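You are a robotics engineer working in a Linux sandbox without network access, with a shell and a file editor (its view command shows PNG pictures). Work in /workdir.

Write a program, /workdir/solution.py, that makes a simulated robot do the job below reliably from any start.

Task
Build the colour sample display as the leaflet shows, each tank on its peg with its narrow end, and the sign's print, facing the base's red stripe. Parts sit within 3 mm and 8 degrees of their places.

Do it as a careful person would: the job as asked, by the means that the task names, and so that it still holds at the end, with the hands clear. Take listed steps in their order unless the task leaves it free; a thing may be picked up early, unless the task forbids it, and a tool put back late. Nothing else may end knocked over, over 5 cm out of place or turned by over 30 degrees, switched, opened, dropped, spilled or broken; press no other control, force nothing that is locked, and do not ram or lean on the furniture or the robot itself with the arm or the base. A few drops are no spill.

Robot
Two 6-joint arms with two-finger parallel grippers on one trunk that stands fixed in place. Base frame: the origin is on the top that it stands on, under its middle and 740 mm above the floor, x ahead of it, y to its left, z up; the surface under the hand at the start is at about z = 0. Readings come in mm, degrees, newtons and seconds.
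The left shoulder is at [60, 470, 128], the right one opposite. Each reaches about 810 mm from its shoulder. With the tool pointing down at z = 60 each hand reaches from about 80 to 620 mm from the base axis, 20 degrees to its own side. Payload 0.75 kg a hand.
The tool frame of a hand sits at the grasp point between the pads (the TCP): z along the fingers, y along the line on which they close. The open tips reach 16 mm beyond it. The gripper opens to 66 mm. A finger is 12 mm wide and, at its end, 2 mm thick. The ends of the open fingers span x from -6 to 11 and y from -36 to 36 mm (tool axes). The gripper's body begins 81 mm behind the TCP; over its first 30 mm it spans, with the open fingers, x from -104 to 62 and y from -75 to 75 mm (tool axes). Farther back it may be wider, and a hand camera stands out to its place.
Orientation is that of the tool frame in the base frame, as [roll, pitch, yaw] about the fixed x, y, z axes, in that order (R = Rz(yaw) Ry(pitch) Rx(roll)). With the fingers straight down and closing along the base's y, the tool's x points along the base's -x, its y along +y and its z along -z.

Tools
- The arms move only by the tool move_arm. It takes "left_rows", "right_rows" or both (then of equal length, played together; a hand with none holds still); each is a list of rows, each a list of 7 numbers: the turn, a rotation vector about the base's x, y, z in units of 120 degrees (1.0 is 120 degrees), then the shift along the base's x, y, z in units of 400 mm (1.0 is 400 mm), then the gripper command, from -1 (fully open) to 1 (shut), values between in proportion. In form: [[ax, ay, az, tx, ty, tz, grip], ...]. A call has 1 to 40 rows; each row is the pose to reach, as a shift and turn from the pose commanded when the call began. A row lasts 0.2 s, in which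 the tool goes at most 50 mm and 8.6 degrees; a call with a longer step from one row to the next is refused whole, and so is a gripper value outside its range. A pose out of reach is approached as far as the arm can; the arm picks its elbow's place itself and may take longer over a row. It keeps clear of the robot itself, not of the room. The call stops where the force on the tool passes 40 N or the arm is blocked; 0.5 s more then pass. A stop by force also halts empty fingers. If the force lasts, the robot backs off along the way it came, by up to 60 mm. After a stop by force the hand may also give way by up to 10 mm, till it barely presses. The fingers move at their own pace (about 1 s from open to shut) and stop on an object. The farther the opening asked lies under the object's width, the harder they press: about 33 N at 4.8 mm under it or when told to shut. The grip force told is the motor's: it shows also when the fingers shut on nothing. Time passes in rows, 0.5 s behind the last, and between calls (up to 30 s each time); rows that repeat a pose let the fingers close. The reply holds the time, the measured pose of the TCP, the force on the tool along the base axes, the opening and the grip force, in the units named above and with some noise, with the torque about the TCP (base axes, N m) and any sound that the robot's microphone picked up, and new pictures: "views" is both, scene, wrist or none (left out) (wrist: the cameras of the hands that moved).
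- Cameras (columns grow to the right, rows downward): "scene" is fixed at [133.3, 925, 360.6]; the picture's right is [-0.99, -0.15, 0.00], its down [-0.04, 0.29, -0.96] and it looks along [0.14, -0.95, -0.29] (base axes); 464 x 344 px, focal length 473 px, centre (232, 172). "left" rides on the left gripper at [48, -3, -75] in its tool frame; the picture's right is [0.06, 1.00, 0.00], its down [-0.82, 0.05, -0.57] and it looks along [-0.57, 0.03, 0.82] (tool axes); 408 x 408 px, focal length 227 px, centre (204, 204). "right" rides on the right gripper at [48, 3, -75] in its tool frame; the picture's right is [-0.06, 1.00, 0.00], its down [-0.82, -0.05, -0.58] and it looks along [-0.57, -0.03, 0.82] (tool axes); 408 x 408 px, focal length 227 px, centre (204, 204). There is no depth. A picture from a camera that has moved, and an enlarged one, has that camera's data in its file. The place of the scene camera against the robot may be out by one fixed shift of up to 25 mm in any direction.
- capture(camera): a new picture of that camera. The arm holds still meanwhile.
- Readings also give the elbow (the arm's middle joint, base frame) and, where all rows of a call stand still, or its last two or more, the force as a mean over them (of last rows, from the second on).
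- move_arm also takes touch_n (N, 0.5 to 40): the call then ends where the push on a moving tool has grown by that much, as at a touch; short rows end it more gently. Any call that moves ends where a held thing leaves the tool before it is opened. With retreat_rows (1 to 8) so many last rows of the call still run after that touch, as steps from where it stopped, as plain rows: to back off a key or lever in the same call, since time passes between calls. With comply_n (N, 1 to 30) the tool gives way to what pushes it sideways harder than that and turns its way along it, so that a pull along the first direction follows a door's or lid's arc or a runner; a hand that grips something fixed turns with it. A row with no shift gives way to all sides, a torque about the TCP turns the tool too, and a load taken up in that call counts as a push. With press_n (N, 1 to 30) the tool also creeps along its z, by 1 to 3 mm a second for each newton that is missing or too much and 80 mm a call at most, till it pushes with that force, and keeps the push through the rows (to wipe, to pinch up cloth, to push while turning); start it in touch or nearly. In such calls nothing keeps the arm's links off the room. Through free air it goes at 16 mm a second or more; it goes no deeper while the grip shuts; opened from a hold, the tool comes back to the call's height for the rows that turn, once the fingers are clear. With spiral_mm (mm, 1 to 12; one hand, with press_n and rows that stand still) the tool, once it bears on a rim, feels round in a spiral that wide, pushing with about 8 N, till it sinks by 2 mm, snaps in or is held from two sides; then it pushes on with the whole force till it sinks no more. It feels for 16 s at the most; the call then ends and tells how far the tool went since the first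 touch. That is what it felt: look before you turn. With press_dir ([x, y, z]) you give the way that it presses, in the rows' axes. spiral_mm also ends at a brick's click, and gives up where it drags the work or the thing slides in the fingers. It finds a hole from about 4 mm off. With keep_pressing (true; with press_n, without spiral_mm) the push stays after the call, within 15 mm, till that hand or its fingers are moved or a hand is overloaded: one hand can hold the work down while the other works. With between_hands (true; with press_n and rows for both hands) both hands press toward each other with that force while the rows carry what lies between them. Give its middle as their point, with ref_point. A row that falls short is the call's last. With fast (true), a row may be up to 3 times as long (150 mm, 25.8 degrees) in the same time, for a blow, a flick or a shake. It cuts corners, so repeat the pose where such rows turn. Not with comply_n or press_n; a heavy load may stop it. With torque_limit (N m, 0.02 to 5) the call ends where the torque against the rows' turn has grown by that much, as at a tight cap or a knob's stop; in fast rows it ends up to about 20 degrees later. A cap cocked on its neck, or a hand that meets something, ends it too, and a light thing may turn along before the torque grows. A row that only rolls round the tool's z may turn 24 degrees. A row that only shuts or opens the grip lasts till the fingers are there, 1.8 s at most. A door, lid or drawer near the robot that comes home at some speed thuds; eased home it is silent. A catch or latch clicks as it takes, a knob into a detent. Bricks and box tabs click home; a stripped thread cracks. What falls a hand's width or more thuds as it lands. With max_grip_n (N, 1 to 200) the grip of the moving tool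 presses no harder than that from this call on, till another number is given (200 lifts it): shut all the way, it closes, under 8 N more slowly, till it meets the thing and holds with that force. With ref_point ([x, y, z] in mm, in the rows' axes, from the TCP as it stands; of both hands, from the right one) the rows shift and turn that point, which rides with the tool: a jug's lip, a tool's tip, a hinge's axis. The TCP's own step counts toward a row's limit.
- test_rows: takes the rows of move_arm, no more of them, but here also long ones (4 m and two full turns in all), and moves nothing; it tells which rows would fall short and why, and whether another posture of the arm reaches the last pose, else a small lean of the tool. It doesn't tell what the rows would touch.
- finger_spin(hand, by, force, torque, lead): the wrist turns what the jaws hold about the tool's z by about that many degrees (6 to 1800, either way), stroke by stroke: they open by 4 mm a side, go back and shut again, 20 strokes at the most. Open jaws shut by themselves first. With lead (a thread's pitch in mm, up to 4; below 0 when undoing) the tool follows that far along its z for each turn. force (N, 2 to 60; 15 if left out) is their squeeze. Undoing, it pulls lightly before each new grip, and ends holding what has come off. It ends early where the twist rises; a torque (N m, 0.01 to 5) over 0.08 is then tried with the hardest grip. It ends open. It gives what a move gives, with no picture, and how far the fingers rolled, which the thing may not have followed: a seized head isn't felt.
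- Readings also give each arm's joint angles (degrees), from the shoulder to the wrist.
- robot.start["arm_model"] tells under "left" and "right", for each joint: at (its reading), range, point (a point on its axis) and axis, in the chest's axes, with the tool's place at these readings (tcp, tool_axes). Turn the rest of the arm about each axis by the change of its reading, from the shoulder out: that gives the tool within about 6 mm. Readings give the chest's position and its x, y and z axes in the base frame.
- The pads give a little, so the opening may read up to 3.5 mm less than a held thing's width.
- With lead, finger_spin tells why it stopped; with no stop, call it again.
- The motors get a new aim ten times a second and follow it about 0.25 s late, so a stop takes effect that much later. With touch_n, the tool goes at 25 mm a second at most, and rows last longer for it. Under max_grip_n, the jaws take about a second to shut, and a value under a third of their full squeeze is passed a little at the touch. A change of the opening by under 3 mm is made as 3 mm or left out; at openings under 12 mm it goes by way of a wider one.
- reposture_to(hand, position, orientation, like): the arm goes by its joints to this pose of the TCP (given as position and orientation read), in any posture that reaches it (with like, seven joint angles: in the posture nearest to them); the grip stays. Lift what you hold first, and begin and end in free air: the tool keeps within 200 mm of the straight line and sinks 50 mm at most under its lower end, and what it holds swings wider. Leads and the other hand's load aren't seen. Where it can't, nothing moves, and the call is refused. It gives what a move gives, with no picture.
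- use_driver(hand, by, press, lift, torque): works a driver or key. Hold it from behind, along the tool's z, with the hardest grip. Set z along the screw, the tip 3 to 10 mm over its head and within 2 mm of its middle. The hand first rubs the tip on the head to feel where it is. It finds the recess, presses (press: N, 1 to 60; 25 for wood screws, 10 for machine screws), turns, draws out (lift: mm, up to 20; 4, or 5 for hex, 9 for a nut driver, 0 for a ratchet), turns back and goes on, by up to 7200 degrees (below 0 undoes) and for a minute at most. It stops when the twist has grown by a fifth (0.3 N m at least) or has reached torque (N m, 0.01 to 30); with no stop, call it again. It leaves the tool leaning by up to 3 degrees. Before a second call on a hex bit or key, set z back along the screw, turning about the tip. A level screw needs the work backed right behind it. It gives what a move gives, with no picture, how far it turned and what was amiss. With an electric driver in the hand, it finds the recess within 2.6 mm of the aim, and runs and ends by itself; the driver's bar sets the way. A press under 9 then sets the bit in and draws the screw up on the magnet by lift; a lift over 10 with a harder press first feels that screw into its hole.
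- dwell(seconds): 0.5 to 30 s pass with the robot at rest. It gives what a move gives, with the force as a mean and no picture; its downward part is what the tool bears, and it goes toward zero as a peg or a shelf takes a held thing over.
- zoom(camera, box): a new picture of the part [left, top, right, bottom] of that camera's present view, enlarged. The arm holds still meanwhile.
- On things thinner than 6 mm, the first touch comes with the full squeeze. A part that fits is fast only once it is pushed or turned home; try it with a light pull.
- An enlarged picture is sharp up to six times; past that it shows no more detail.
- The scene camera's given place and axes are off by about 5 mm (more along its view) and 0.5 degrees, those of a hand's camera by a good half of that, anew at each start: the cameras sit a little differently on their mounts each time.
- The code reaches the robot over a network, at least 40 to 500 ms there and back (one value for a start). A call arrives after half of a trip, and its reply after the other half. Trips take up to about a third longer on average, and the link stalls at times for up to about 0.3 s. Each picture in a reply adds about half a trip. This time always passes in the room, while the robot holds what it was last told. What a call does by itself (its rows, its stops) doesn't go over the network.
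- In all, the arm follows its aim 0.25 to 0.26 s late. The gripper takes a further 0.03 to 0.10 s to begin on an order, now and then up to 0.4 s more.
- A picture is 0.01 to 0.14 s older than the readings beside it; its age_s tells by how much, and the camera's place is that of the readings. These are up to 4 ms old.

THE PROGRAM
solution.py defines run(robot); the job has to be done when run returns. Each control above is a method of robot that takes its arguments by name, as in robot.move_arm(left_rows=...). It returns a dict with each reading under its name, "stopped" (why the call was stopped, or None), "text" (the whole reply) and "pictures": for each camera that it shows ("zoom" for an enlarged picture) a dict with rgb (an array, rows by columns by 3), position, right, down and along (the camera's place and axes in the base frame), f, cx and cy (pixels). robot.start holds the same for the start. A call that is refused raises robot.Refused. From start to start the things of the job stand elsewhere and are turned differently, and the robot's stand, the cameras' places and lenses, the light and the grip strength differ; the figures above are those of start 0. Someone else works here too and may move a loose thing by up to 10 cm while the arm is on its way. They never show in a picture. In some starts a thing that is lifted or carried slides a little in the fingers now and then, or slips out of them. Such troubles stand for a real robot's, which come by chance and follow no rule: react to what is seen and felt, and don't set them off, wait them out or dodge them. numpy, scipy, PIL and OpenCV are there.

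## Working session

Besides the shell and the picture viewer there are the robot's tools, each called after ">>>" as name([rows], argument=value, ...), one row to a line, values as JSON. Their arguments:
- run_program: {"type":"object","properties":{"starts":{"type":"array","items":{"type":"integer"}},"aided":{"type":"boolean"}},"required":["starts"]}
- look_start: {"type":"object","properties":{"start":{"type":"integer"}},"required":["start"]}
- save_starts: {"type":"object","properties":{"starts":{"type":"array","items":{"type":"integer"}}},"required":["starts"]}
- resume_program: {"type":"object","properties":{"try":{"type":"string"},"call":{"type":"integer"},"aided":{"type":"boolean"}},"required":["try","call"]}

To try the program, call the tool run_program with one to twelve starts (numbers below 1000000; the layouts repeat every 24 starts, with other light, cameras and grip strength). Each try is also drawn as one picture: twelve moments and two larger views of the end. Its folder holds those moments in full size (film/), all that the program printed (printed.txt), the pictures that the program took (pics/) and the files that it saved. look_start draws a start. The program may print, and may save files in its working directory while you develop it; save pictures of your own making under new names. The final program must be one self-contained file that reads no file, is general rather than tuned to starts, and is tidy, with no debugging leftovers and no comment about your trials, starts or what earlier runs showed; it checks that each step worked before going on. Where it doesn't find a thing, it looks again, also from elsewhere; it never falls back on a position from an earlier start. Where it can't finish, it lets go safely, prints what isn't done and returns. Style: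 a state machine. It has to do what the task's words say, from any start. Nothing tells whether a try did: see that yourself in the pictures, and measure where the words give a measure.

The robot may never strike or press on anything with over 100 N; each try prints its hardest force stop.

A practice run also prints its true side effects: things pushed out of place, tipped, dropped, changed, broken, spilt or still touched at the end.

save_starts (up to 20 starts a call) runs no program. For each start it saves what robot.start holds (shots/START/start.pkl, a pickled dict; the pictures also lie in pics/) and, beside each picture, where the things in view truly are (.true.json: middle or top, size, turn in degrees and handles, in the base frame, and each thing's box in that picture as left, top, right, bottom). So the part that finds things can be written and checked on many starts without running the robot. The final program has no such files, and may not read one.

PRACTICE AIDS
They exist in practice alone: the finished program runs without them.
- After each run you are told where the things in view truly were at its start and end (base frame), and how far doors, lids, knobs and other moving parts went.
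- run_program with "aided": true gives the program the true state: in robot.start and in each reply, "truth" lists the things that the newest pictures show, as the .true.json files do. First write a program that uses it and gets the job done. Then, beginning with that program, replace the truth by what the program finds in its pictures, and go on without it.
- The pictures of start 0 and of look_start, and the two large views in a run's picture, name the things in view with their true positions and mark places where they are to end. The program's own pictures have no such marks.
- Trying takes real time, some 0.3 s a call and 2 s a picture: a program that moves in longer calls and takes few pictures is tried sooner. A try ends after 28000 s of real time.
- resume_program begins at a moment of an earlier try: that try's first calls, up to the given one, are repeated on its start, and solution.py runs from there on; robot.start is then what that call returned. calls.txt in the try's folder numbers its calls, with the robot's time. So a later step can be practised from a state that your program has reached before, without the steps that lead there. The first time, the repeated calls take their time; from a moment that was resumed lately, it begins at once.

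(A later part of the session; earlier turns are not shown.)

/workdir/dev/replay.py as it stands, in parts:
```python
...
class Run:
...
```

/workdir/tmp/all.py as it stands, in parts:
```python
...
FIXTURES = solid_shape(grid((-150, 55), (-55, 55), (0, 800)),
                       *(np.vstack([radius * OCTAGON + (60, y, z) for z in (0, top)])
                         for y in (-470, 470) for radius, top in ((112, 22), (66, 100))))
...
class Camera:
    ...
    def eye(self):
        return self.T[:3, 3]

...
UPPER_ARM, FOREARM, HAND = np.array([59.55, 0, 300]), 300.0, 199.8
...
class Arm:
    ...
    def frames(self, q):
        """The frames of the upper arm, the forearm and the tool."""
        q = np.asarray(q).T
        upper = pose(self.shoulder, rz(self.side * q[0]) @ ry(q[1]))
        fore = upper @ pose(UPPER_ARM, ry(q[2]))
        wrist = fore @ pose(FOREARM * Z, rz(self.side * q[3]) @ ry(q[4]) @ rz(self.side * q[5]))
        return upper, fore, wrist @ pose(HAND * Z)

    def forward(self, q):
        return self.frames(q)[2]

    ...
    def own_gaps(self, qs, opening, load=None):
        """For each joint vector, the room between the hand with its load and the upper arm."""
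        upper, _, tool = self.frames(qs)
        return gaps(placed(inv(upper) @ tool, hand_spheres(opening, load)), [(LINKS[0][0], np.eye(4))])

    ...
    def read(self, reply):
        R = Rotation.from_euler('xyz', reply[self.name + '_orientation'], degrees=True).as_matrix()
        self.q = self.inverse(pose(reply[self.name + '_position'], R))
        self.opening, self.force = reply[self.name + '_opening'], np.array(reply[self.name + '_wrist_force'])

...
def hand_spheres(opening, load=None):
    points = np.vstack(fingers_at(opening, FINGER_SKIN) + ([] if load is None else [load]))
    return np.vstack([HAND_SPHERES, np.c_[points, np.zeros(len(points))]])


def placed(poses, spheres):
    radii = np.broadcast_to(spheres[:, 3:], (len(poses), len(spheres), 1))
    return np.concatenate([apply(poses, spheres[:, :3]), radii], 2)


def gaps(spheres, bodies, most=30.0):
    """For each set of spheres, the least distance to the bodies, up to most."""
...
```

```bash
cd /workdir/runs && ls 016_start16 && cat 016_start16/trace.txt | cut -c1-220 | head -70; grep -H "SETBACK\|END" 016_start*/trace.txt | cut -c1-170
```

```text
calls.txt
film
film.png
log.pkl
pics
printed.txt
solution.py
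trace.txt
[0 0s] == survey 
[25 40s] == calibrate 
[44 96s]  calibrated right True 11 [279.   -0.1  19.9] y48.9 t0.1
[62 139s]  calibrated left True 13 [279.4  -0.7  19.9] y48.8 t0.1
[62 139s] == take_stock 
[62 139s]  walls [ 795. -630.]
[62 139s]  identify leaflet [567.3  -2.6  -1.7] y-90.7 t0.5 0.9s
[62 139s]  identify stock [332.4 365.1  20.1] y-80.0 t0.1 2.8s
[64 149s]  recognise stock True [347.4 277.3  18.6] y99.5 t0.3 d [ -0.5  -0.4 179.5  15.  -87.8  -1.5] q [0.92, 0.97] 0.4s
[64 149s]  identify shelf [ 405.6 -223.6   25.4] y-0.7 t1.3 1.1s
[64 149s]  identify shelf [425.  237.7  20.7] y-178.5 t13.0 1.0s
[64 149s]  identify blue tank [ 541.4 -377.9   -0. ] y13.8 t0.0 1.4s
[64 149s]  identify purple tank [ 704.6 -292.6   -0. ] y166.3 t0.0 1.3s
[64 149s]  identify red tank [ 529.1 -473.8   -0. ] y-145.3 t0.0 1.0s
[64 149s]  identify orange tank [ 260.4 -417.3    0. ] y12.1 t0.0 1.2s
[64 149s]  identify yellow tank [ 147.9 -239.     0. ] y87.2 t0.0 1.2s
[64 149s]  identify green tank [ 300.  -302.7   -0. ] y94.9 t0.0 1.4s
[64 149s]  identify black tank [ 410.4 -358.    -0. ] y28.9 t0.0 1.5s
[64 149s]  identify white tank [ 488.6 -338.4    0. ] y3.2 t0.0 1.7s
[64 149s] == find_part side panel
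[66 166s]  recognise side panel False [338.5 275.8  18.6] y99.5 t0.3 d [0. 0. 0. 0. 0. 0.] q [0.22] 1.2s
[67 166s]  identify side panel None 2.9s
[69 173s]  identify side panel None 2.4s
[71 179s]  identify side panel None 0.1s
[73 183s]  identify side panel [357.8 339.8   4.6] y-81.7 t91.1 2.4s
[75 190s]  recognise side panel False [357.8 339.8   4.6] y-81.7 t91.1 d [0. 0. 0. 0. 0. 0.] q [0.42] 1.0s
[76 190s]  identify side panel None 0.0s
[78 195s]  identify side panel None 2.4s
[81 207s]  identify side panel None 0.2s
[83 210s]  identify side panel [ -8.6 -10.7   2.7] y-90.0 t90.6 1.2s
[85 216s]  recognise side panel False [ -8.6 -10.7   2.7] y-90.0 t90.6 d [0. 0. 0. 0. 0. 0.] q [0.25] 1.1s
[86 216s]  identify side panel None 0.0s
[88 220s]  identify side panel [240.  410.9  -7. ] y-169.8 t86.9 0.5s
[90 225s]  recognise side panel False [240.  410.9  -7. ] y-169.8 t86.9 d [0. 0. 0. 0. 0. 0.] q [0.24] 1.6s
[91 225s]  identify side panel None 2.5s
[93 233s]  identify side panel None 1.6s
[95 238s]  identify side panel None 2.3s
[97 243s]  identify side panel [ 531.8 -632.4    4.1] y-87.4 t90.7 2.6s
[99 250s]  recognise side panel False [ 531.8 -632.4    4.1] y-87.4 t90.7 d [0. 0. 0. 0. 0. 0.] q [0.44] 1.2s
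[100 250s]  identify side panel None 0.0s
[102 255s]  identify side panel None 0.1s
[104 257s]  identify side panel None 0.1s
[106 259s]  identify side panel None 1.6s
[108 265s]  identify side panel None 2.7s
[110 271s]  identify side panel None 2.6s
[110 271s] !!! SETBACK it was not found openings [66.0, 66.0]
[110 271s] == find_part side panel
[112 276s]  identify side panel None 0.1s
[114 280s]  identify side panel None 0.1s
[116 283s]  identify side panel None 0.5s
[118 286s]  identify side panel None 1.6s
[120 291s]  identify side panel None 3.1s
[122 299s]  identify side panel None 0.1s
[124 302s]  identify side panel None 2.4s
[126 306s]  identify side panel [247.8 412.3  -5.9] y-175.1 t86.3 2.8s
[128 314s]  recognise side panel False [247.8 412.3  -5.9] y-175.1 t86.3 d [0. 0. 0. 0. 0. 0.] q [0.21] 1.3s
[129 314s]  identify side panel None 0.1s
[131 319s]  identify side panel None 0.1s
[133 322s]  identify side panel None 0.1s
[135 331s]  identify side panel None 0.1s
[137 333s]  identify side panel None 0.1s
[139 336s]  identify side panel None 0.1s
[141 339s]  identify side panel None 1.3s
[143 343s]  identify side panel None 0.1s
[145 345s]  identify side panel None 0.2s
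[147 348s]  identify side panel None 2.0s
[149 353s]  identify side panel None 0.1s
[151 356s]  identify side panel None 1.4s
[151 356s] !!! SETBACK it was not found openings [66.0, 66.0]
[151 356s] == find_part side panel
016_start10/trace.txt:[346 613s] !!! SETBACK row 4 (row 4: the arm would meet the robot's body; short by 12.0 mm and 0.0 degrees) openings [44.8, 44.8]
016_start10/trace.txt:[354 629s] !!! SETBACK row 4 (row 4: the arm would meet the robot's body; short by 17.0 mm and 0.0 degrees) openings [44.8, 44.8]
016_start10/trace.txt:[363 645s] !!! SETBACK row 4 (row 4: the arm would meet the robot's body; short by 7.0 mm and 0.0 degrees) openings [44.8, 44.8]
016_start10/trace.txt:[366 650s] !!! SETBACK row 2 (row 2: the arm would meet the robot's body; short by 5.0 mm and 7.0 degrees) openings [44.8, 65.6]
016_start10/trace.txt:[372 661s] !!! SETBACK row 4 (row 4: the arm would meet the robot's body; short by 7.0 mm and 0.0 degrees) openings [44.8, 44.8]
016_start10/trace.txt:[380 676s] !!! SETBACK row 3 (row 3: the arm would meet the robot's body; short by 7.0 mm and 0.0 degrees) openings [44.8, 44.8]
016_start10/trace.txt:[443 776s] !!! SETBACK the part is not where it was openings [44.8, 44.8]
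016_start10/trace.txt:[674 1115s] END 13 cpu 202
016_start11/trace.txt:[604 945s] END 13 cpu 176
016_start12/trace.txt:[275 518s] !!! SETBACK the fingers did not shut on the part openings [66.0, 0.0]
016_start12/trace.txt:[402 738s] !!! SETBACK stopped in row 5 (left hand): the held thing left the tool; the commanded pose is now the measured one openings [0.0, 45.0]
016_start12/trace.txt:[576 1004s] !!! SETBACK there is no way to take it to its place openings [44.1, 27.9]
016_start12/trace.txt:[679 1154s] END 13 cpu 195
016_start13/trace.txt:[617 935s] END 13 cpu 172
016_start14/trace.txt:[442 734s] !!! SETBACK row 4 (row 4: the arm would meet the robot's body; short by 11.0 mm and 0.0 degrees) openings [44.8, 44.0]
016_start14/trace.txt:[639 1024s] END 13 cpu 162
016_start15/trace.txt:[632 994s] END 13 cpu 180
016_start16/trace.txt:[110 271s] !!! SETBACK it was not found openings [66.0, 66.0]
016_start16/trace.txt:[151 356s] !!! SETBACK it was not found openings [66.0, 66.0]
016_start16/trace.txt:[193 443s] !!! SETBACK it was not found openings [66.0, 66.0]
016_start16/trace.txt:[195 450s] END 0 cpu 163
016_start17/trace.txt:[647 1116s] END 13 cpu 186
016_start18/trace.txt:[357 596s] !!! SETBACK row 5 (row 5: the arm would meet the robot's body; short by 8.0 mm and 0.0 degrees) openings [66.1, 44.8]
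016_start18/trace.txt:[366 613s] !!! SETBACK row 3 (row 3: the arm would meet the robot's body; short by 12.0 mm and 0.0 degrees) openings [66.1, 44.8]
016_start18/trace.txt:[467 761s] !!! SETBACK stopped in row 3 (right hand): the held thing left the tool; the commanded pose is now the measured one openings [66.1, 0.0]
016_start18/trace.txt:[479 784s] !!! SETBACK there is no way to take it to its place openings [66.1, 66.1]
016_start18/trace.txt:[484 792s] !!! SETBACK there is no way to take it to its place openings [66.1, 66.1]
016_start18/trace.txt:[486 796s] !!! SETBACK there is no way to take it to its place openings [66.1, 66.1]
016_start18/trace.txt:[528 859s] !!! SETBACK it was not found openings [66.1, 66.1]
016_start18/trace.txt:[662 1040s] END 12 cpu 214
016_start19/trace.txt:[283 608s] !!! SETBACK the part has slid too far for this hold openings [66.1, 27.7]
016_start19/trace.txt:[307 654s] !!! SETBACK the fingers did not shut on the part openings [0.0, 65.8]
016_start19/trace.txt:[584 1135s] !!! SETBACK stopped in row 4 (right hand): the held thing left the tool; the commanded pose is now the measured one openings [44.8, 0.0]
016_start19/trace.txt:[818 1466s] !!! SETBACK the part does not go in openings [1.7, 65.8]
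016_start19/trace.txt:[924 1617s] END 13 cpu 275
016_start8/trace.txt:[736 1198s] END 13 cpu 217
016_start9/trace.txt:[583 1074s] END 13 cpu 163
```

```bash
cd /workdir/runs && cat ../dev/replay.py; grep -B7 -A3 "robot's body" 016_start10/trace.txt | cut -c1-200 | head -70
```

```text
"""rebuilds cell state and views from a run's log"""
from fake import *
class Run:
    def __init__(s,run):
        s.L=log.read(run);s.start=int(str(run).split('_')[1]);s.calls=[None];s.views={};s.states=[];s.measures=[];s.fits=[]
        for n,k,r in s.L[1:]:
            if n!='note': s.calls.append((n,k,r))
            elif k[0]=='view': s.views[k[6]]=k
            elif k[0]=='state': s.states.append(k)
            elif k[0]=='measure': s.measures.append(k)
            elif k[0]=='fit': s.fits.append(k)
        f=Fake(0);f.start=s.L[0][2];f.r=dict(f.start);s.robot=f;s.cell=Cell(f)
    def restore(s,snap,c=None):
        c=c or s.cell
        for t,(T,seated) in zip(c.things,snap['things']): t.T,t.seated,t.holder=T,seated,None
        for a,d in zip(c.arms,snap['arms']):
            for k,v in d.items():
                if k!='part': setattr(a,k,v)
            a.part=None if d['part'] is None else c.things[d['part']]
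            if a.part:
                a.part.holder=a;G=a.grasp;y=np.round(G[:3,1]);Rr=Rotation.align_vectors([y],[G[:3,1]])[0].as_matrix()@G[:3,:3];p=apply(G,PAD)*(1-abs(y))
                a.hold=Hold(a,d.get('held',pose(p-Rr@PAD,Rr)),d['width'],d.get('firm',True))
        for t,m in zip(c.things,snap.get('more',[])): t.source,t.near=m[:2]
        c.walls.T=snap['walls'];s.part=None if snap['part'] is None else c.things[snap['part']];s.plain=snap['plain']
        return c
    def view(s,n):
        k=s.views[n];c=s.restore(k[7]);a=c.left if k[1]=='left' else c.right
        v=View(a,list(s.calls[n][2]['pictures'].values())[0]);v.truth=s.calls[n][2].get('truth');v.n=n;return v
    def truth(s,n,name):
        return [t for t in s.calls[n][2].get('truth') or [] if name in t['name']]
[339 602s]   gauge a0.90/507/0.6 q 0.88/72 slid [ 0.   0.1 -0.4  0.5  0.6  0.1] rel [-0.1  0.1 -0.4 -0.3  0.3  0. ] true (array([-0.4, -0.1, -0.4]), 0) 0.6s
[339 602s]   confirm True
[339 602s] == find_part black tank
[342 607s]  recognise black tank True [ 199.6 -420.9    0. ] y162.7 t0.1 d [ 0.  -0.1 11.6 -2.6 -0.8  0. ] q [0.79, 0.56] 0.7s
[342 607s]  plan ('5.5', 'right', 'D', 29.5, array([-0. ,  8. ,  9.1]), 'lean 30', 'goal [444.4 -26.4  93.9]') 0.2s
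[342 607s] == pick black tank
[345 611s]  recognise black tank True [ 199.7 -420.6    0.1] y163.1 t0.1 d [ 0.  -0.   0.4  0.1  0.3  0. ] q [0.83] 0.1s
[346 613s] !!! SETBACK row 4 (row 4: the arm would meet the robot's body; short by 12.0 mm and 0.0 degrees) openings [44.8, 44.8]
[347 614s] == find_part black tank
[350 618s]  recognise black tank True [ 200.  -421.9   -0. ] y162.3 t0.1 d [-0.  -0.  -0.8  0.3 -1.3 -0.1] q [0.79, 0.45] 0.9s
[350 618s]  plan ('8.0', 'right', 'D', 29.5, array([0. , 8. , 9.5]), 'lean 40', 'goal [444.4 -26.4  93.9]') 0.2s
[350 618s] == pick black tank
[353 626s]  recognise black tank True [ 198.8 -421.6   -0.1] y163.4 t0.2 d [ 0.  -0.   1.1 -1.2  0.2 -0. ] q [0.71] 0.6s
[354 629s] !!! SETBACK row 4 (row 4: the arm would meet the robot's body; short by 17.0 mm and 0.0 degrees) openings [44.8, 44.8]
[355 630s] == find_part black tank
[359 640s]  recognise black tank True [ 199.8 -421.4   -0.1] y162.9 t0.2 d [ 0.  -0.1 -0.4  1.   0.2 -0. ] q [0.81, 0.43] 0.7s
[359 640s]  plan ('11.6', 'right', 'D', 29.5, array([-0. ,  8. ,  9.1]), 'lean 30', 'goal [444.4 -26.4  93.9]') 0.1s
[359 640s] == pick black tank
[362 644s]  recognise black tank True [ 199.5 -420.3   -0.1] y163.9 t0.2 d [-0.  -0.   0.9 -0.3  1.1  0. ] q [0.78] 0.1s
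[363 645s] !!! SETBACK row 4 (row 4: the arm would meet the robot's body; short by 7.0 mm and 0.0 degrees) openings [44.8, 44.8]
[364 647s] == find_part black tank
[366 650s] !!! SETBACK row 2 (row 2: the arm would meet the robot's body; short by 5.0 mm and 7.0 degrees) openings [44.8, 65.6]
[366 650s] == find_part black tank
[368 653s]  recognise black tank True [ 199.2 -421.3   -0.1] y165.8 t0.3 d [ 0.  -0.   2.  -0.3 -1.   0. ] q [0.79, 0.56] 0.6s
[368 653s]  plan ('14.5', 'right', 'D', 29.5, array([0. , 8. , 9.5]), 'lean 40', 'goal [444.4 -26.4  93.9]') 0.2s
[368 653s] == pick black tank
[371 659s]  recognise black tank True [ 198.6 -421.3   -0.1] y162.9 t0.3 d [ 0.  -0.1 -3.  -0.6 -0.1 -0.1] q [0.76] 0.1s
[372 661s] !!! SETBACK row 4 (row 4: the arm would meet the robot's body; short by 7.0 mm and 0.0 degrees) openings [44.8, 44.8]
[373 663s] == find_part black tank
[376 670s]  recognise black tank True [ 199.  -421.8   -0.3] y162.5 t0.4 d [ 0.  -0.1 -0.3  0.4 -0.5 -0.1] q [0.78, 0.49] 1.0s
[376 670s]  plan ('17.8', 'right', 'D', 29.5, array([-0. ,  8. ,  9.1]), 'lean 30', 'goal [444.4 -26.4  93.9]') 0.2s
[376 670s] == pick black tank
[379 674s]  recognise black tank True [ 199.1 -421.2   -0.3] y161.7 t0.4 d [-0.  -0.  -0.8  0.   0.6  0. ] q [0.76] 0.1s
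[380 676s] !!! SETBACK row 3 (row 3: the arm would meet the robot's body; short by 7.0 mm and 0.0 degrees) openings [44.8, 44.8]
[381 677s] == find_part black tank
[384 681s]  recognise black tank True [ 199.4 -421.3   -0.3] y163.2 t0.4 d [ 0.   0.   1.5  0.3 -0.1 -0. ] q [0.79, 0.46] 0.7s
[384 681s]  plan ('17.5', 'right', 'R', 52, array([0. , 0. , 8.6]), 'lean 20', 'goal [ 355.7 -461.     0. ]') 0.7s
```

```bash
cd /workdir/runs && sed -n '/^\[43[0-9] /,/^\[53[0-9] /p' 016_start18/trace.txt | cut -c1-220 | head -70
```

```text
[430 704s]   settle 2 steps, off 1.3 F 2.7
[431 705s]   closed 27.7
[433 708s]  plan ('2.2', 'right', 'D', 29.5, array([0. , 8.8, 9.7]), 'lean 30', 'goal [312.1  55.   56. ]') 0.1s
[433 708s] == seat red tank
[437 716s]   gauge a0.88/377/0.8 q 0.88/91 slid [-0.1  0.4  0.2 -0.4 -0.1  0.5] rel [-0.2 -0.1  0.2  0.6 -0.  78.4] true (array([ 0.5, -0.1, 77.6]), 0) 0.7s
[439 719s]   gauge a0.82/337/1.2 q 0.92/75 slid [ 0.1 -0.9  0.2  0.4 -0.  -0.2] rel [ 1.1  0.1 -0.2  0.3  2.4 24.3] true (array([ 0.6,  0.9, 23.6]), 1) 0.6s
[442 723s]   settle 3 steps, off 1.9 F 2.4
[447 727s]   press 5 steps [1.3 0.3 0. ] 0.4 F [-2.3 -6.5  6.5]
[448 727s]   gauge a0.87/332/0.8 q 0.86/70 slid [-0.2 -0.   0.6  0.  -0.2  0.1] rel [ 0.5 -0.6  1.1  0.1  0.8  0.4] true (array([-0.5, -0. , -0.4]), 1) 0.6s
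[452 733s]   gauge a0.93/662/0.6 q 0.76/69 slid [-0.   0.2  0.1  0.3  0.5 -0.3] rel [-0.2 -0.   0.1 -0.5  0.2 -0. ] true (array([-0.4,  1. , -0.4]), 0) 0.6s
[452 733s]   confirm True
[452 733s] == find_part orange tank
[457 741s]  recognise orange tank True [ 554.7 -304.1    0. ] y149.5 t0.2 d [ 0.1 -0.1 -2.5 -0.7 -0.6  0. ] q [0.86, 0.49] 0.8s
[457 741s]  plan ('3.7', 'right', 'D', 29.5, array([0. , 8. , 7.9]), 'lean 10', 'goal [316.9   1.1  56. ]') 0.1s
[457 741s] == pick orange tank
[460 751s]  recognise orange tank True [ 555.  -304.5    0.1] y149.1 t0.2 d [ 0.  -0.  -0.4  0.3 -0.3  0.1] q [0.84] 0.1s
[463 755s]   settle 2 steps, off 0.7 F 2.3
[464 756s]   closed 27.7
[466 759s]  plan ('2.3', 'right', 'D', 29.5, array([-0. ,  7.7,  7.9]), 'lean 10', 'goal [316.9   1.1  56. ]') 0.1s
[466 759s] == seat orange tank
[467 761s] !!! SETBACK stopped in row 3 (right hand): the held thing left the tool; the commanded pose is now the measured one openings [66.1, 0.0]
[469 763s] == find_part orange tank
[472 768s]  recognise orange tank False [ 555.  -304.5    0.1] y149.1 t0.2 d [0. 0. 0. 0. 0. 0.] q [0.0, 0.0] 1.3s
[473 768s]  identify orange tank None 0.0s
[475 773s]  identify orange tank None 0.1s
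[477 776s]  identify orange tank [ 617.3 -234.9    0. ] y89.9 t0.0 2.4s
[479 784s]  recognise orange tank True [ 621.8 -230.2    0. ] y91.9 t0.0 d [ 0.  -0.   2.   4.5  4.7  0. ] q [0.77, 0.66] 0.8s
[479 784s]  plan None 0.1s
[479 784s] !!! SETBACK there is no way to take it to its place openings [66.1, 66.1]
[479 784s] == find_part orange tank
[481 788s]  recognise orange tank False [ 621.8 -230.2    0. ] y91.9 t0.0 d [0. 0. 0. 0. 0. 0.] q [0.8, 0.85] 0.4s
[482 788s]  identify orange tank [ 612.6 -230.2    0. ] y83.3 t0.0 1.8s
[484 792s]  recognise orange tank True [ 613.5 -230.8    0. ] y85.8 t0.0 d [-0.  -0.   2.5  0.9 -0.6  0. ] q [0.75, 0.62] 0.7s
[484 792s]  plan None 0.1s
[484 792s] !!! SETBACK there is no way to take it to its place openings [66.1, 66.1]
[484 792s] == find_part orange tank
[486 796s]  recognise orange tank True [ 620.8 -232.4    0. ] y91.7 t0.0 d [-0.  -0.   5.9  7.4 -1.7  0. ] q [0.83, 0.57] 0.7s
[486 796s]  plan None 0.2s
[486 796s] !!! SETBACK there is no way to take it to its place openings [66.1, 66.1]
[486 796s] == find_part orange tank
[488 801s]  recognise orange tank False [ 620.8 -232.4    0. ] y91.7 t0.0 d [0. 0. 0. 0. 0. 0.] q [0.71, 0.66] 0.8s
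[489 801s]  identify orange tank None 0.1s
[491 806s]  identify orange tank None 0.1s
[493 809s]  identify orange tank None 0.1s
[495 811s]  identify orange tank None 0.0s
[497 814s]  identify orange tank None 0.1s
[499 817s]  identify orange tank None 0.1s
[501 822s]  identify orange tank None 0.1s
[503 825s]  identify orange tank None 0.1s
[505 828s]  identify orange tank None 0.1s
[507 830s]  identify orange tank None 0.1s
[509 832s]  identify orange tank None 0.1s
[511 835s]  identify orange tank None 0.1s
[513 837s]  identify orange tank None 0.1s
[515 840s]  identify orange tank None 0.2s
[517 842s]  identify orange tank None 0.1s
[519 844s]  identify orange tank None 0.1s
[521 847s]  identify orange tank None 0.1s
[523 849s]  identify orange tank None 0.1s
[525 852s]  identify orange tank None 0.1s
[528 859s]  identify orange tank None 0.1s
[528 859s] !!! SETBACK it was not found openings [66.1, 66.1]
[528 859s] == put_aside orange tank
[528 859s] == find_part yellow tank
[530 864s]  recognise yellow tank True [ 340.2 -502.3    0.1] y88.6 t0.0 d [ 0.  -0.  -0.3  0.3  0.1  0. ] q [0.91, 0.53] 0.7s
```

```bash
cd /workdir/dev && cat > s1.py <<'EOF'
from replay import *
for run in sys.argv[1:]:
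    R=Run(run);c=R.cell
    for i,cl in enumerate(R.calls):
        if cl and cl[0]=='move_arm' and any('out of reach' in k for k in cl[2]):
            n,k,r=cl;a=c.left if 'left_rows' in k else c.right;a.read(r);a.errors*=0
            T=a.forward(a.q);up,fo,_=a.frames(a.q)
            print(run,i,a.name,a.q,r[a.name+'_joint angles'],[v for kk,v in r.items() if 'out of reach' in kk][0][-60:])
            sp=placed(T[None],hand_spheres(a.opening))
            print('   tcp-sh',T[:3,3]-a.shoulder*(1,1,0),'z axis',T[:3,2],'x',T[:3,0],'fix',gaps(sp,[(FIXTURES,np.eye(4))],99),'own',a.own_gaps(a.q[None],a.opening), 'wrist',(T[:3,3]-HAND*T[:3,2]-a.shoulder))
EOF
python3 s1.py 16_10 16_14 16_18 14_0 14_1 14_2 14_3 14_4 14_5 14_6 14_7; python3 - <<'EOF'
import sys;sys.path.insert(0,'/workdir/dev')
from replay import *
R=Run('16_10');print(R.calls[346][2]['text'])
EOF
```

```text
16_10 346 right [ 40.77  -7.76 144.79 -17.06  68.4  -22.06] [40.8, -7.8, 0.0, 144.9, -17.1, 68.4, -22.1] uld meet the robot's body; short by 12.0 mm and 0.0 degrees)
   tcp-sh [144.   52.2  39. ] z axis [-0.12 -0.47 -0.88] x [-0.26 -0.83  0.48] fix [11] own [17.47] wrist [168.87 145.59  85.77]
16_10 354 right [ 43.49  -2.65 141.59 -19.09  76.66 161.73] [43.4, -2.7, 0.0, 141.6, -19.1, 76.7, 161.7] uld meet the robot's body; short by 17.0 mm and 0.0 degrees)
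   tcp-sh [141.3  46.4  48.9] z axis [-0.17 -0.6  -0.78] x [ 0.24  0.74 -0.63] fix [15] own [21.25] wrist [176.05 167.02  76.25]
16_10 363 right [ 41.65  -7.01 144.85 -17.26  67.59 -21.6 ] [41.6, -7.1, 0.0, 144.9, -17.3, 67.6, -21.7] ould meet the robot's body; short by 7.0 mm and 0.0 degrees)
   tcp-sh [144.2  54.9  35.9] z axis [-0.12 -0.47 -0.88] x [-0.25 -0.84  0.48] fix [11] own [19.67] wrist [167.26 148.78  82.66]
16_10 366 right [ 39.21 -16.23 140.78 -15.04  79.96 -26.23] [39.3, -16.3, 0.0, 140.8, -15.1, 80.1, -26.2] ould meet the robot's body; short by 5.0 mm and 7.0 degrees)
   tcp-sh [141.8  49.8  86.4] z axis [-0.15 -0.45 -0.88] x [-0.28 -0.84  0.47] fix [44] own [5.93] wrist [170.81 139.33 134.54]
16_10 372 right [ 44.83  -0.79 142.29 -19.64  74.04 163.12] [44.7, -0.8, 0.0, 142.3, -19.6, 74.0, 163.0] ould meet the robot's body; short by 7.0 mm and 0.0 degrees)
   tcp-sh [141.1  49.2  38.5] z axis [-0.15 -0.61 -0.78] x [ 0.23  0.74 -0.63] fix [10] own [18.19] wrist [171.74 170.72  66.01]
16_10 380 right [ 41.02 -10.89 144.22 -16.61  71.56 -22.29] [41.0, -10.9, 0.0, 144.3, -16.7, 71.5, -22.4] ould meet the robot's body; short by 7.0 mm and 0.0 degrees)
   tcp-sh [142.2  51.9  52.6] z axis [-0.12 -0.46 -0.88] x [-0.28 -0.83  0.48] fix [17] own [12.12] wrist [165.99 144.4   99.99]
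16_14 442 right [ -25.35  -14.6   146.15   12.54   66.09 -151.03] [-25.4, -14.6, 0.0, 146.2, 12.6, 66.0, -151.1] uld meet the robot's body; short by 11.0 mm and 0.0 degrees)
   tcp-sh [151.5 -27.9  47.3] z axis [-0.18  0.3  -0.94] x [ 0.45 -0.82 -0.35] fix [21] own [7.91] wrist [186.63 -88.44 106.34]
16_18 357 right [106.5    0.52 143.83 -19.87  71.55 -18.1 ] [106.5, 0.5, 0.0, 143.9, -19.9, 71.6, -18.2] ould meet the robot's body; short by 8.0 mm and 0.0 degrees)
   tcp-sh [ 25.1 142.1  28.3] z axis [ 0.46 -0.43 -0.78] x [ 0.57 -0.53  0.63] fix [9] own [17.9] wrist [-67.33 227.34  55.67]
16_18 366 right [106.66  -7.59 143.07 -20.05  79.66 157.35] [106.7, -7.6, 0.0, 143.1, -20.0, 79.6, 157.3] uld meet the robot's body; short by 12.0 mm and 0.0 degrees)
   tcp-sh [ 29.2 137.4  64.2] z axis [ 0.48 -0.41 -0.78] x [-0.59  0.51 -0.63] fix [24] own [5.94] wrist [-65.88 220.1   91.35]
14_4 543 right [ 38.78 -17.77 149.5  -10.73  56.67 -37.46] [38.7, -17.8, 0.0, 149.5, -10.8, 56.7, -37.5] ould meet the robot's body; short by 9.0 mm and 1.0 degrees)
   tcp-sh [145.6  77.1  36.8] z axis [-0.01 -0.21 -0.98] x [-0.12 -0.97  0.21] fix [24] own [11.04] wrist [147.38 118.4  104.18]
14_4 551 right [ 38.08 -22.6  148.68 -10.43  62.4  141.49] [38.0, -22.6, 0.0, 148.7, -10.4, 62.4, 141.4] ould meet the robot's body; short by 3.0 mm and 0.0 degrees)
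   tcp-sh [141.3  70.   56. ] z axis [-0.01 -0.21 -0.98] x [ 0.14  0.97 -0.21] fix [26] own [4.77] wrist [143.38 112.34 123.15]
14_4 559 right [ 40.23 -17.96 149.44 -11.18  57.01 -36.63] [40.2, -18.0, 0.0, 149.4, -11.2, 57.1, -36.7] ould meet the robot's body; short by 7.0 mm and 0.0 degrees)
   tcp-sh [144.3  79.5  37.9] z axis [ 0.   -0.21 -0.98] x [-0.11 -0.97  0.21] fix [24] own [10.96] wrist [144.23 121.99 105.03]
time: 612.9
left_position: [428.6, 15.6, 187.4]
left_orientation: [-179.9, -44.2, 11.7]
left_wrist_force: [-0.1, 0.8, -1.8]
left_torque: [-0.08, -0.08, 0.02]
left_opening: 44.8
left_grip_force: 0.0
left_joint angles: [64.3, 39.2, 0.0, 49.4, -43.3, 81.4, -101.2]
left_elbow: [161.9, 258.0, 322.9]
right_position: [203.9, -418.0, 39.0]
right_orientation: [-178.7, -28.9, -107.6]
right_wrist_force: [1.7, -0.7, 3.2]
right_torque: [0.0, 0.12, 0.01]
right_opening: 44.8
right_grip_force: 0.0
right_joint angles: [40.8, -7.8, 0.0, 144.9, -17.1, 68.4, -22.1]
right_elbow: [74.1, -458.0, 432.9]
right hand out of reach, approached as far as the arm can: row 4 (row 4: the arm would meet the robot's body; short by 12.0 mm and 0.0 degrees)
right joints allow a turn about the tool's z of: [110.0, 0.0]
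chest position: [-0.1, -0.2, 128.1]
chest axes: [[1.0, 0.0, 0.0], [0.0, 1.0, 0.0], [0.0, 0.0, 1.0]]
```

```bash
cd /workdir/runs && T(){ awk -v a=$2 -v b=$3 '{n=substr($1,2)+0} n>=a&&n<=b' $1/trace.txt | cut -c1-230; }; T 016_start12 255 292; echo; T 016_start12 395 420; echo; T 016_start12 562 600
```

```text
[259 494s]   press 7 steps [-1.3  1.   0. ] -0.7 F [ 1.8  4.7 11.6]
[260 494s]   gauge a0.79/383/1.2 q 0.86/83 slid [-0.1 -1.1 -1.1  1.1 -0.2  1.3] rel [-1.1 -0.3 -0.2 -0.4 -0.2  0.7] true (array([1.8, 0.6, 0.6]), 1) 0.8s
[264 499s]   gauge a0.88/773/0.7 q 0.80/86 slid [-0.  -0.1 -0.3 -0.1 -0.1 -0.4] rel [-0.1  0.1 -0.4  0.5  0.4 -0. ] true (array([ 0.7, -0.3, -0.4]), 0) 0.9s
[264 499s]   confirm True
[264 499s] == find_part purple tank
[268 506s]  recognise purple tank True [ 220.6 -309.7   -0. ] y149.5 t0.0 d [-0.  -0.  -2.3  0.3 -1.4 -0. ] q [0.82, 0.46] 0.9s
[268 506s]  plan ('3.5', 'right', 'D', 29.5, array([-0. ,  8. ,  7.9]), 'lean 10', 'goal [230.3 -30.4  94. ]') 0.3s
[268 506s] == pick purple tank
[271 513s]  recognise purple tank True [ 220.6 -310.    -0.1] y147.7 t0.1 d [ 0.  -0.1 -1.8 -0.  -0.4 -0. ] q [0.85] 0.1s
[274 517s]   settle 2 steps, off 0.7 F 3.4
[275 518s] !!! SETBACK the fingers did not shut on the part openings [66.0, 0.0]
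[277 522s] == find_part purple tank
[280 526s]  recognise purple tank False [ 220.6 -310.    -0.1] y147.7 t0.1 d [0. 0. 0. 0. 0. 0.] q [0.05, 0.03] 1.5s
[281 526s]  identify purple tank [ 273.5 -314.5   -0. ] y153.9 t0.0 1.1s
[283 534s]  recognise purple tank True [ 275.2 -314.2   -0.1] y158.7 t0.3 d [ 0.2 -0.2  4.8  1.7  0.3 -0.1] q [0.9, 0.49] 1.2s
[283 534s]  plan ('3.5', 'right', 'D', 29.5, array([0., 8., 7.]), 'lean 0', 'goal [230.3 -30.4  94. ]') 0.2s
[283 534s] == pick purple tank
[286 543s]  recognise purple tank True [ 274.1 -313.8   -0.1] y158.8 t0.3 d [ 0.  -0.   0.2 -1.1  0.4 -0. ] q [0.87] 0.1s
[289 547s]   settle 2 steps, off 1.0 F 2.7
[290 548s]   closed 27.9
[292 552s]  plan ('2.1', 'right', 'D', 29.5, array([-0. ,  7.9,  7.8]), 'lean 0', 'goal [230.3 -30.4  94. ]') 0.1s
[292 552s] == seat purple tank

[396 729s]  recognise white tank True [411.9  36.7   0.1] y138.0 t0.0 d [-0.1  0.  -0.8  0.5 -0.3  0. ] q [0.76] 0.1s
[399 733s]   settle 2 steps, off 1.2 F 2.3
[400 734s]   closed 27.9
[402 738s] !!! SETBACK stopped in row 5 (left hand): the held thing left the tool; the commanded pose is now the measured one openings [0.0, 45.0]
[404 741s] == find_part white tank
[407 745s]  recognise white tank True [402.3  28.3   0.2] y130.1 t0.1 d [ 0.   0.1 -7.9 -9.7 -8.4  0.1] q [0.79, 0.52] 0.9s
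[407 745s]  plan ('3.9', 'left', 'D', 29.5, array([0. , 8. , 7.9]), 'lean 10', 'goal [223.1  77.   93.8]') 0.2s
[407 745s] == pick white tank
[410 755s]  recognise white tank True [402.8  29.    0.3] y130.1 t0.1 d [-0.  -0.   0.   0.5  0.7  0. ] q [0.78] 0.1s
[414 760s]   settle 3 steps, off 0.8 F -3.9
[415 762s]   closed 27.9
[417 765s]  plan ('2.0', 'left', 'D', 29.5, array([-0. ,  7.5,  9. ]), 'lean 10', 'goal [223.1  77.   93.8]') 0.1s
[417 765s] == seat white tank
[419 767s]   gauge a0.78/346/1.6 q 0.83/108 slid [ 0.3  0.8  0.6 -0.1 -0.1  0.1] rel [ 0.7 -0.2  0.5 -1.3  0.3 75. ] true (array([-0.9, -0.5, 74.6]), 0) 0.6s

[563 980s]   gauge a0.94/700/1.1 q 0.86/70 slid [-0.1 -0.   0.1  0.1  0.3 -0.6] rel [-0.   0.1 -0.   0.4  0.3  0. ] true (array([ 0.6, -0. , -0.4]), 0) 0.7s
[563 980s]   confirm True
[563 980s] == find_part green tank
[566 987s]  recognise green tank True [ 596.6 -431.4   -0. ] y141.3 t0.0 d [ 0.  -0.   0.8  0.4 -0.2 -0. ] q [0.81, 0.51] 0.7s
[566 987s]  plan ('11.9', 'right', 'R', 29.5, array([-0. ,  8. ,  9.1]), 'lean 30', 'goal [436.2  57.4   0. ]') 1.2s
[566 987s] == pick green tank
[569 994s]  recognise green tank True [ 596.2 -429.8    0. ] y144.1 t0.1 d [-0.  -0.   2.8 -0.4  1.6  0. ] q [0.77] 0.5s
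[573 1000s]   settle 3 steps, off 1.1 F 4.3
[574 1001s]   closed 27.9
[576 1004s]  plan None 0.3s
[576 1004s] !!! SETBACK there is no way to take it to its place openings [44.1, 27.9]
[576 1004s]  plan ('10.1', 'right', 'R', 29.5, array([ 0. ,  9.7, 10. ]), 'lean 30', 'goal [404.   94.1   0. ]') 0.4s
[576 1004s] == relay green tank
[585 1019s]   press 5 steps [ 0.9 -2.5  0. ] 3.1 F [-5.4 -8.2  9.1]
[588 1023s] == find_part green tank
[592 1033s]  recognise green tank True [404.4  94.1  -0. ] y175.0 t0.0 d [-0.  -0.  -0.2  0.4 -0.  -0. ] q [0.86, 0.43] 0.9s
[592 1033s]  plan ('3.4', 'left', 'D', 29.5, array([0. , 8. , 8.6]), 'lean 20', 'goal [287.   81.   55.9]') 0.2s
[592 1033s] == pick green tank
[595 1041s]  recognise green tank True [404.2  93.6  -0. ] y174.8 t0.0 d [ 0.1  0.  -0.2 -0.3 -0.5 -0. ] q [0.84] 0.1s
[599 1046s]   settle 3 steps, off 1.2 F 1.4
[600 1048s]   closed 27.9
```

```bash
cd /workdir/runs && T(){ awk -v a=$2 -v b=$3 '{n=substr($1,2)+0} n>=a&&n<=b' $1/trace.txt | cut -c1-230; }; T 016_start19 245 330; echo; T 016_start19 578 600; echo; T 016_start19 715 924
```

```text
[249 549s]   settle 6 steps, off 1.2 F -3.0
[261 564s]   press 12 steps [ 0.6 -3.4  0. ] 0.5 F [ 1.  -3.7 11.5]
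[263 564s]   gauge a0.74/162/1.1 a0.78/298/1.6 q 0.80/370 slid [ 0.7  0.1 -0.1  0.3 -0.   0.1] rel [-0.  -0.1 -0.  -3.7 -0.5  1.1] true (array([ 2.9, -0.1, -0.2]), 0) 1.0s
[268 571s]   gauge a0.88/347/1.1 a0.89/543/0.5 q 0.78/397 slid [ 0.  -0.1 -0.  -0.   0.   0.8] rel [ 0.1  0.   0.  -0.  -0.   0. ] true (array([-1.1,  0.4, -0.2]), 0) 1.1s
[268 571s]   confirm True
[268 571s] == find_part blue tank
[270 578s]  recognise blue tank True [ 485.8 -255.3   -0.1] y-153.4 t0.0 d [-0.  -0.   2.7  2.4  1.  -0.1] q [0.86, 0.45] 0.8s
[270 578s]  plan ('4.0', 'right', 'D', 29.5, array([0. , 8. , 8.6]), 'lean 20', 'goal [233.7  63.8  94. ]') 0.2s
[270 578s] == pick blue tank
[273 589s]  recognise blue tank True [ 484.7 -255.3   -0.2] y-154.6 t0.0 d [ 0.   0.  -1.2 -1.1  0.1 -0. ] q [0.83] 0.1s
[277 595s]   settle 3 steps, off 1.2 F 2.8
[278 597s]   closed 27.7
[280 600s]  plan ('3.1', 'right', 'D', 29.5, array([-0. ,  8. ,  7.9]), 'lean 20', 'goal [233.7  63.8  94. ]') 0.1s
[280 600s] == seat blue tank
[283 608s]   gauge a0.88/337/1.4 q 0.85/117 slid [ 0.9 -7.  -0.1  2.9  0.1 -1.9] rel [ 7.   0.1  0.1 -1.8 -0.2 77.1] true (array([-2.4, -3.2, 77.6]), 7) 0.8s
[283 608s] !!! SETBACK the part has slid too far for this hold openings [66.1, 27.7]
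[284 610s]  plan ('13.6', 'right', 'R', 29.5, array([-0.4,  6.3,  9. ]), 'lean 13', 'goal [387.2 -71.4   0. ]') 1.4s
[284 610s] == relay blue tank
[292 624s]   press 5 steps [ 0.1 -1.7  0. ] 1.5 F [ 2.2  5.4 10.5]
[295 629s] == find_part blue tank
[298 634s]  recognise blue tank True [386.8 -75.5  -0.1] y-169.1 t0.0 d [ 0.  -0.   1.8 -0.4 -4.1 -0.1] q [0.81, 0.46] 1.2s
[298 634s]  plan ('4.7', 'left', 'D', 29.5, array([-0. ,  8. ,  9.1]), 'lean 30', 'goal [233.9  63.8  94. ]') 0.3s
[298 634s] == pick blue tank
[302 645s]  recognise blue tank True [386.6 -74.7  -0.2] y-170.1 t0.1 d [-0.  -0.  -1.  -0.3  0.9 -0. ] q [0.8] 0.1s
[306 652s]   settle 3 steps, off 1.5 F 2.0
[307 654s] !!! SETBACK the fingers did not shut on the part openings [0.0, 65.8]
[309 657s] == find_part blue tank
[312 665s]  recognise blue tank False [386.6 -74.7  -0.2] y-170.1 t0.1 d [0. 0. 0. 0. 0. 0.] q [0.05, 0.02] 1.6s
[313 665s]  identify blue tank [438.3 -52.   -0. ] y-171.3 t0.0 0.8s
[315 671s]  recognise blue tank True [438.5 -51.7  -0. ] y-167.0 t0.1 d [-0.1  0.   4.4  0.2  0.3 -0. ] q [0.77, 0.51] 0.8s
[315 671s]  plan ('4.7', 'left', 'D', 29.5, array([-0. ,  8. ,  9.1]), 'lean 30', 'goal [233.9  63.8  94. ]') 0.2s
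[315 671s] == pick blue tank
[319 683s]  recognise blue tank True [439.4 -51.3  -0.1] y-167.2 t0.1 d [ 0.   0.  -0.3  0.8  0.4 -0. ] q [0.78] 0.1s
[323 689s]   settle 3 steps, off 0.6 F 1.3
[324 691s]   closed 28.0
[326 694s]  plan ('2.3', 'left', 'D', 29.5, array([0. , 8.4, 8.8]), 'lean 30', 'goal [233.9  63.8  94. ]') 0.1s
[326 694s] == seat blue tank
[328 698s]   gauge a0.85/353/1.6 q 0.69/82 slid [-0.   2.  -1.1 -1.1  0.2  2.6] rel [-1.3  0.6 -1.2  0.9  4.1 83. ] true (array([ 0.7,  4.5, 81.6]), 1) 0.9s
[330 701s]   gauge a0.89/319/1.6 q 0.72/53 slid [-0.  -0.2  0.   0.5  0.1  0.1] rel [ 0.4  0.3  1.5 -1.6  1.3 21.4] true (array([-2.8,  0.9, 20.6]), 2) 0.6s

[579 1127s]  recognise green tank True [ 172.2 -359.1    0.1] y-36.8 t0.1 d [ 0.   0.1 -1.4  0.1 -0.1  0. ] q [0.86] 0.1s
[582 1132s]   settle 2 steps, off 1.2 F 3.7
[583 1134s]   closed 27.7
[584 1135s] !!! SETBACK stopped in row 4 (right hand): the held thing left the tool; the commanded pose is now the measured one openings [44.8, 0.0]
[587 1140s] == find_part green tank
[590 1146s]  recognise green tank True [ 180.8 -358.6    0.2] y-31.2 t0.3 d [-0.1 -0.2  5.6  8.6  0.5  0.1] q [0.85, 0.43] 0.7s
[590 1146s]  plan ('10.6', 'right', 'D', 29.5, array([0., 8., 7.]), 'lean 0', 'goal [ 194.9 -105.8   56.1]') 0.2s
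[590 1146s] == pick green tank
[593 1152s]  recognise green tank True [ 180.5 -358.6    0.2] y-32.0 t0.2 d [ 0.   0.  -0.9 -0.3  0.   0. ] q [0.82] 0.1s
[596 1158s]   settle 2 steps, off 0.7 F 3.6
[597 1159s]   closed 28.0
[599 1162s]  plan ('5.4', 'right', 'D', 29.5, array([-0. ,  7.3,  7. ]), 'lean 0', 'goal [ 194.9 -105.8   56.1]') 0.1s
[599 1162s] == seat green tank

[718 1329s]   gauge a0.86/140/3.3 a0.89/514/1.6 q 0.88/310 slid [-0.7 -0.1 -0.   0.2 -0.7  0.4] rel [ 0.  -0.3 -0.3  0.4  1.  42.6] true (array([ 0.8,  0.6, 41. ]), 3) 1.2s
[721 1336s]   settle 3 steps, off 2.3 F 0.2
[726 1342s]   press 5 steps [-1.1  4.3  0. ] -6.3 F [ 1.1 -0.8  3.1]
[728 1342s]   gauge a0.86/148/3.1 a0.90/540/1.4 q 0.90/303 slid [-1.1 -0.3  0.1  0.2 -0.8 -0. ] rel [ 0.3 -0.2 -0.4 -3.5 -0.6 13. ] true (array([-2.4, -1. , 13. ]), 4) 0.8s
[735 1353s]   press 7 steps [ 0.3 -3.8  0. ] 0.2 F [-2.9  7.7  7.7]
[737 1353s]   gauge a0.75/126/3.9 a0.88/527/1.0 q 0.89/286 slid [ 3.6  0.4  0.  -0.4  3.   2.8] rel [0.  2.9 0.2 0.2 0.3 3.4] true (array([3.8, 0.2, 0. ]), 0) 1.6s
[745 1367s]   press 8 steps [ 0.2 -0.3  0. ] 3.4 F [ 1.3 -0.6 12.4]
[747 1367s]   gauge a0.78/98/1.7 a0.76/450/1.6 q 0.94/297 slid [ 1.8  0.2  0.1 -0.1  1.3  0.2] rel [-0.4  1.7  0.1 -0.5  0.6  3.4] true (array([1.8, 0.4, 0. ]), 1) 1.2s
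[754 1379s]   press 7 steps [ 0.7 -1.9  0. ] 3.2 F [ 0.7  0.4 11.3]
[756 1379s]   gauge a0.78/97/1.4 a0.74/438/2.4 q 0.94/304 slid [ 0.   0.5  0.  -0.1 -0.2 -2.7] rel [-0.3 -0.4 -0.1  2.2  0.4  0.6] true (array([ 1.7, -0.6,  0. ]), 0) 1.5s
[760 1385s]   gauge a0.88/135/2.5 a0.89/510/1.1 q 0.93/313 slid [ 1.9  0.2  0.1 -0.1  1.3  1. ] rel [ 0.2  2.   0.2 -2.7  1.1 42.6] true (array([-2.1,  1. , 42. ]), 0) 1.1s
[765 1394s]   settle 5 steps, off 0.9 F 1.1
[769 1398s]   press 4 steps [0.2 3.6 0. ] -4.1 F [ 1.5 -0.8  2.4]
[771 1398s]   gauge a0.77/98/2.5 a0.91/534/1.1 q 0.95/307 slid [1.1 0.  0.1 0.  0.9 0.9] rel [ 0.2  1.7  0.  -4.8  0.4 16.4] true (array([-3.4, -0.9, 14. ]), 0) 1.0s
[774 1405s]   press 3 steps [-0.5  7.9  0. ] 2.2 F [ 3.  -1.2 10.2]
[776 1405s]   gauge a0.79/94/1.2 a0.87/519/1.2 q 0.96/300 slid [-0.6 -0.2  0.1  0.1 -0.2 -0. ] rel [ 0.1  1.1 -0.  -8.2  0.4  2.2] true (array([-6.4, -0.4,  0. ]), 0) 1.3s
[780 1411s]   gauge a0.86/130/2.8 a0.90/512/1.1 q 0.92/310 slid [ 0.3 -0.   0.1  0.1 -0.1 -0.3] rel [-0.   0.4  0.2 -0.2  2.8 42.9] true (array([-0. ,  1.7, 41. ]), 1) 1.2s
[785 1420s]   settle 5 steps, off 1.0 F 4.7
[789 1425s]   press 4 steps [ 1.1 -1.5  0. ] 10.0 F [ 2.7 -5.3  9.2]
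[791 1425s]   gauge a0.90/123/3.0 a0.89/531/0.9 q 0.91/299 slid [ 2.5  0.5 -0.  -0.5  2.3  0.1] rel [-0.   1.9  0.1 -0.7 -0.6 30. ] true (array([ 0.6, -1.4, 28. ]), 0) 1.9s
[795 1431s]   gauge a0.89/127/2.8 a0.90/509/1.3 q 0.94/305 slid [ 1.2  0.1  0.2  0.   1.1 -0.3] rel [ 0.3  1.2  0.1 -0.2  1.1 41. ] true (array([-0.3, -0.3, 39. ]), 0) 1.8s
[800 1440s]   settle 5 steps, off 1.0 F 6.1
[807 1449s]   press 7 steps [ 1.8 -1.8  0. ] 0.9 F [-0.8 -1.  12.6]
[809 1449s]   gauge a0.79/103/3.0 a0.86/515/1.7 q 0.88/276 slid [ 3.4  0.7  0.4 -0.5  3.3 -4.8] rel [-0.   3.1  0.6 -0.7 -0.5 15.9] true (array([-0.3, -0.3, 19. ]), 5) 2.7s
[815 1461s]   press 6 steps [-1.1 10.9  0. ] -3.1 F [1.4 0.2 9.9]
[817 1461s]   gauge a0.81/89/1.4 a0.80/503/0.5 q 0.89/261 slid [-0.3 -0.3 -0.2  0.2 -0.7  3.1] rel [  0.7   3.1   0.3 -11.2   0.6   0.1] true (array([-8.4, -0.2,  0. ]), 0) 1.7s
[818 1466s] !!! SETBACK the part does not go in openings [1.7, 65.8]
[819 1467s]  plan ('1.2', 'left', 'D', 3, array([ 1.1,  0.2, 49.4]), 'lean 45', 'goal [286.4 -10.2  96. ]') 0.1s
[819 1467s] == seat sign
[821 1472s]   observer True 1.8s
[823 1472s]   gauge a0.81/103/2.4 a0.86/380/1.5 q 0.80/301 slid [-3.7 -0.8  0.2  0.8 -3.  -2.7] rel [ 0.5 -3.7  0.6  2.   1.4 73. ] true (array([-1. ,  1.8, 76. ]), 3) 1.8s
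[826 1476s]   gauge a0.86/126/2.8 a0.85/407/1.1 q 0.86/300 slid [ 0.4 -0.1  0.1  0.2  0.1 -0.5] rel [-0.1 -0.2  0.1  1.2  1.3 44.7] true (array([ 1. ,  1.6, 48. ]), 0) 1.1s
[830 1484s]   settle 4 steps, off 0.6 F 2.5
[837 1492s]   press 7 steps [ 1.5 -1.   0. ] -2.0 F [2. 1. 6.]
[839 1492s]   gauge a0.84/110/2.7 a0.82/380/2.3 q 0.85/271 slid [-0.7 -0.4  0.1  0.5 -1.3  4. ] rel [-0.5 -0.9  0.8  2.3  2.1 21.8] true (array([ 2.1,  2.4, 20. ]), 4) 1.2s
[847 1505s]   press 8 steps [ 2.3 -3.8  0. ] 14.5 F [ 2.4 -0.5 13.5]
[849 1505s]   gauge a0.78/101/2.3 a0.76/352/3.2 q 0.87/284 slid [-3.6 -0.7  0.   0.6 -3.4  0.9] rel [ 0.2 -4.6  0.4  7.2  1.4 15.5] true (array([ 3.9,  1.1, 14. ]), 7) 2.0s
[853 1511s]   gauge a0.86/133/3.3 a0.88/401/0.8 q 0.87/304 slid [-0.6 -0.1 -0.   0.1 -0.3  0.1] rel [-0.  -0.7  0.3 -0.5  1.7 42.9] true (array([-1.2,  0.8, 42. ]), 2) 1.3s
[857 1519s]   settle 4 steps, off 0.7 F 2.7
[865 1529s]   press 8 steps [0.5 0.6 0. ] -7.1 F [-1.4  2.2  1.2]
[867 1529s]   gauge a0.71/90/2.6 a0.91/435/1.3 q 0.83/259 slid [ 3.4  0.5  0.2 -0.4  3.1 -2.5] rel [-0.3  4.1  0.5 -3.   0.3 10.8] true (array([-2.3, -0. , 12. ]), 6) 2.3s
[874 1542s]   press 7 steps [-1.   4.7  0. ] 13.2 F [ 1.6 -1.  10.5]
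[876 1542s]   gauge a0.77/98/2.4 a0.89/414/1.2 q 0.81/251 slid [ 2.9  0.4  0.1 -0.4  2.8 -2.6] rel [-0.5  4.8  1.  -8.  -1.2 10.8] true (array([-5.4, -0.6, 15. ]), 7) 2.2s
[880 1548s]   gauge a0.86/120/2.7 a0.90/399/0.9 q 0.88/299 slid [ 2.1  0.2  0.1 -0.1  2.5  0.9] rel [ 0.5  2.4 -0.1 -2.7  0.5 42.3] true (array([-1.2,  0.8, 46. ]), 3) 1.6s
[884 1556s]   settle 4 steps, off 0.4 F 2.3
[890 1564s]   press 6 steps [ 1.7 -2.1  0. ] 4.7 F [-1.3 -0.5 10.5]
[892 1564s]   gauge a0.78/100/2.3 a0.88/398/0.9 q 0.88/279 slid [ 0.7  0.1  0.1 -0.1  1.  -0. ] rel [ 0.2  0.1  0.2  1.1  2.8 24.5] true (array([ 1.2,  3.5, 28. ]), 0) 3.6s
[896 1572s]   gauge a0.85/107/2.3 a0.90/403/0.7 q 0.89/296 slid [-0.5 -0.3  0.2  0.4 -0.4  0.5] rel [ 0.2 -0.4  0.1  0.4  0.7 41.3] true (array([-0.2,  0.7, 45. ]), 0) 2.5s
[901 1582s]   settle 5 steps, off 1.1 F 0.4
[906 1588s]   press 5 steps [0.7 1.4 0. ] -4.0 F [-0.2  0.   1.7]
[908 1588s]   gauge a0.71/91/2.0 a0.90/430/0.8 q 0.88/272 slid [ 0.  -0.1  0.1  0.2  0.3 -0.3] rel [-0.1  0.4  0.2 -2.   0.5 15.4] true (array([-2.1,  1. , 19. ]), 1) 2.4s
[915 1601s]   press 7 steps [0.  0.8 0. ] -2.6 F [-2.5  2.1  2.4]
[917 1601s]   gauge a0.84/91/1.7 a0.92/458/0.8 q 0.89/265 slid [-0.2 -0.2  0.1  0.2 -0.2  0.3] rel [-0.1  0.1  0.1 -0.4 -0.1 -2.2] true (array([-0.3, -0.3,  1. ]), 0) 1.6s
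[922 1608s]   gauge a0.83/123/1.9 a0.90/480/0.9 q 0.94/327 slid [ 0.   0.1  0.1 -0.6  0.3 -0.1] rel [-0.1  0.   0.   0.   0.1 -0. ] true (array([-0.3, -0.3,  0. ]), 0) 1.1s
[922 1608s]   confirm True
[922 1608s] == finish 
[924 1617s] END 13 cpu 275
```

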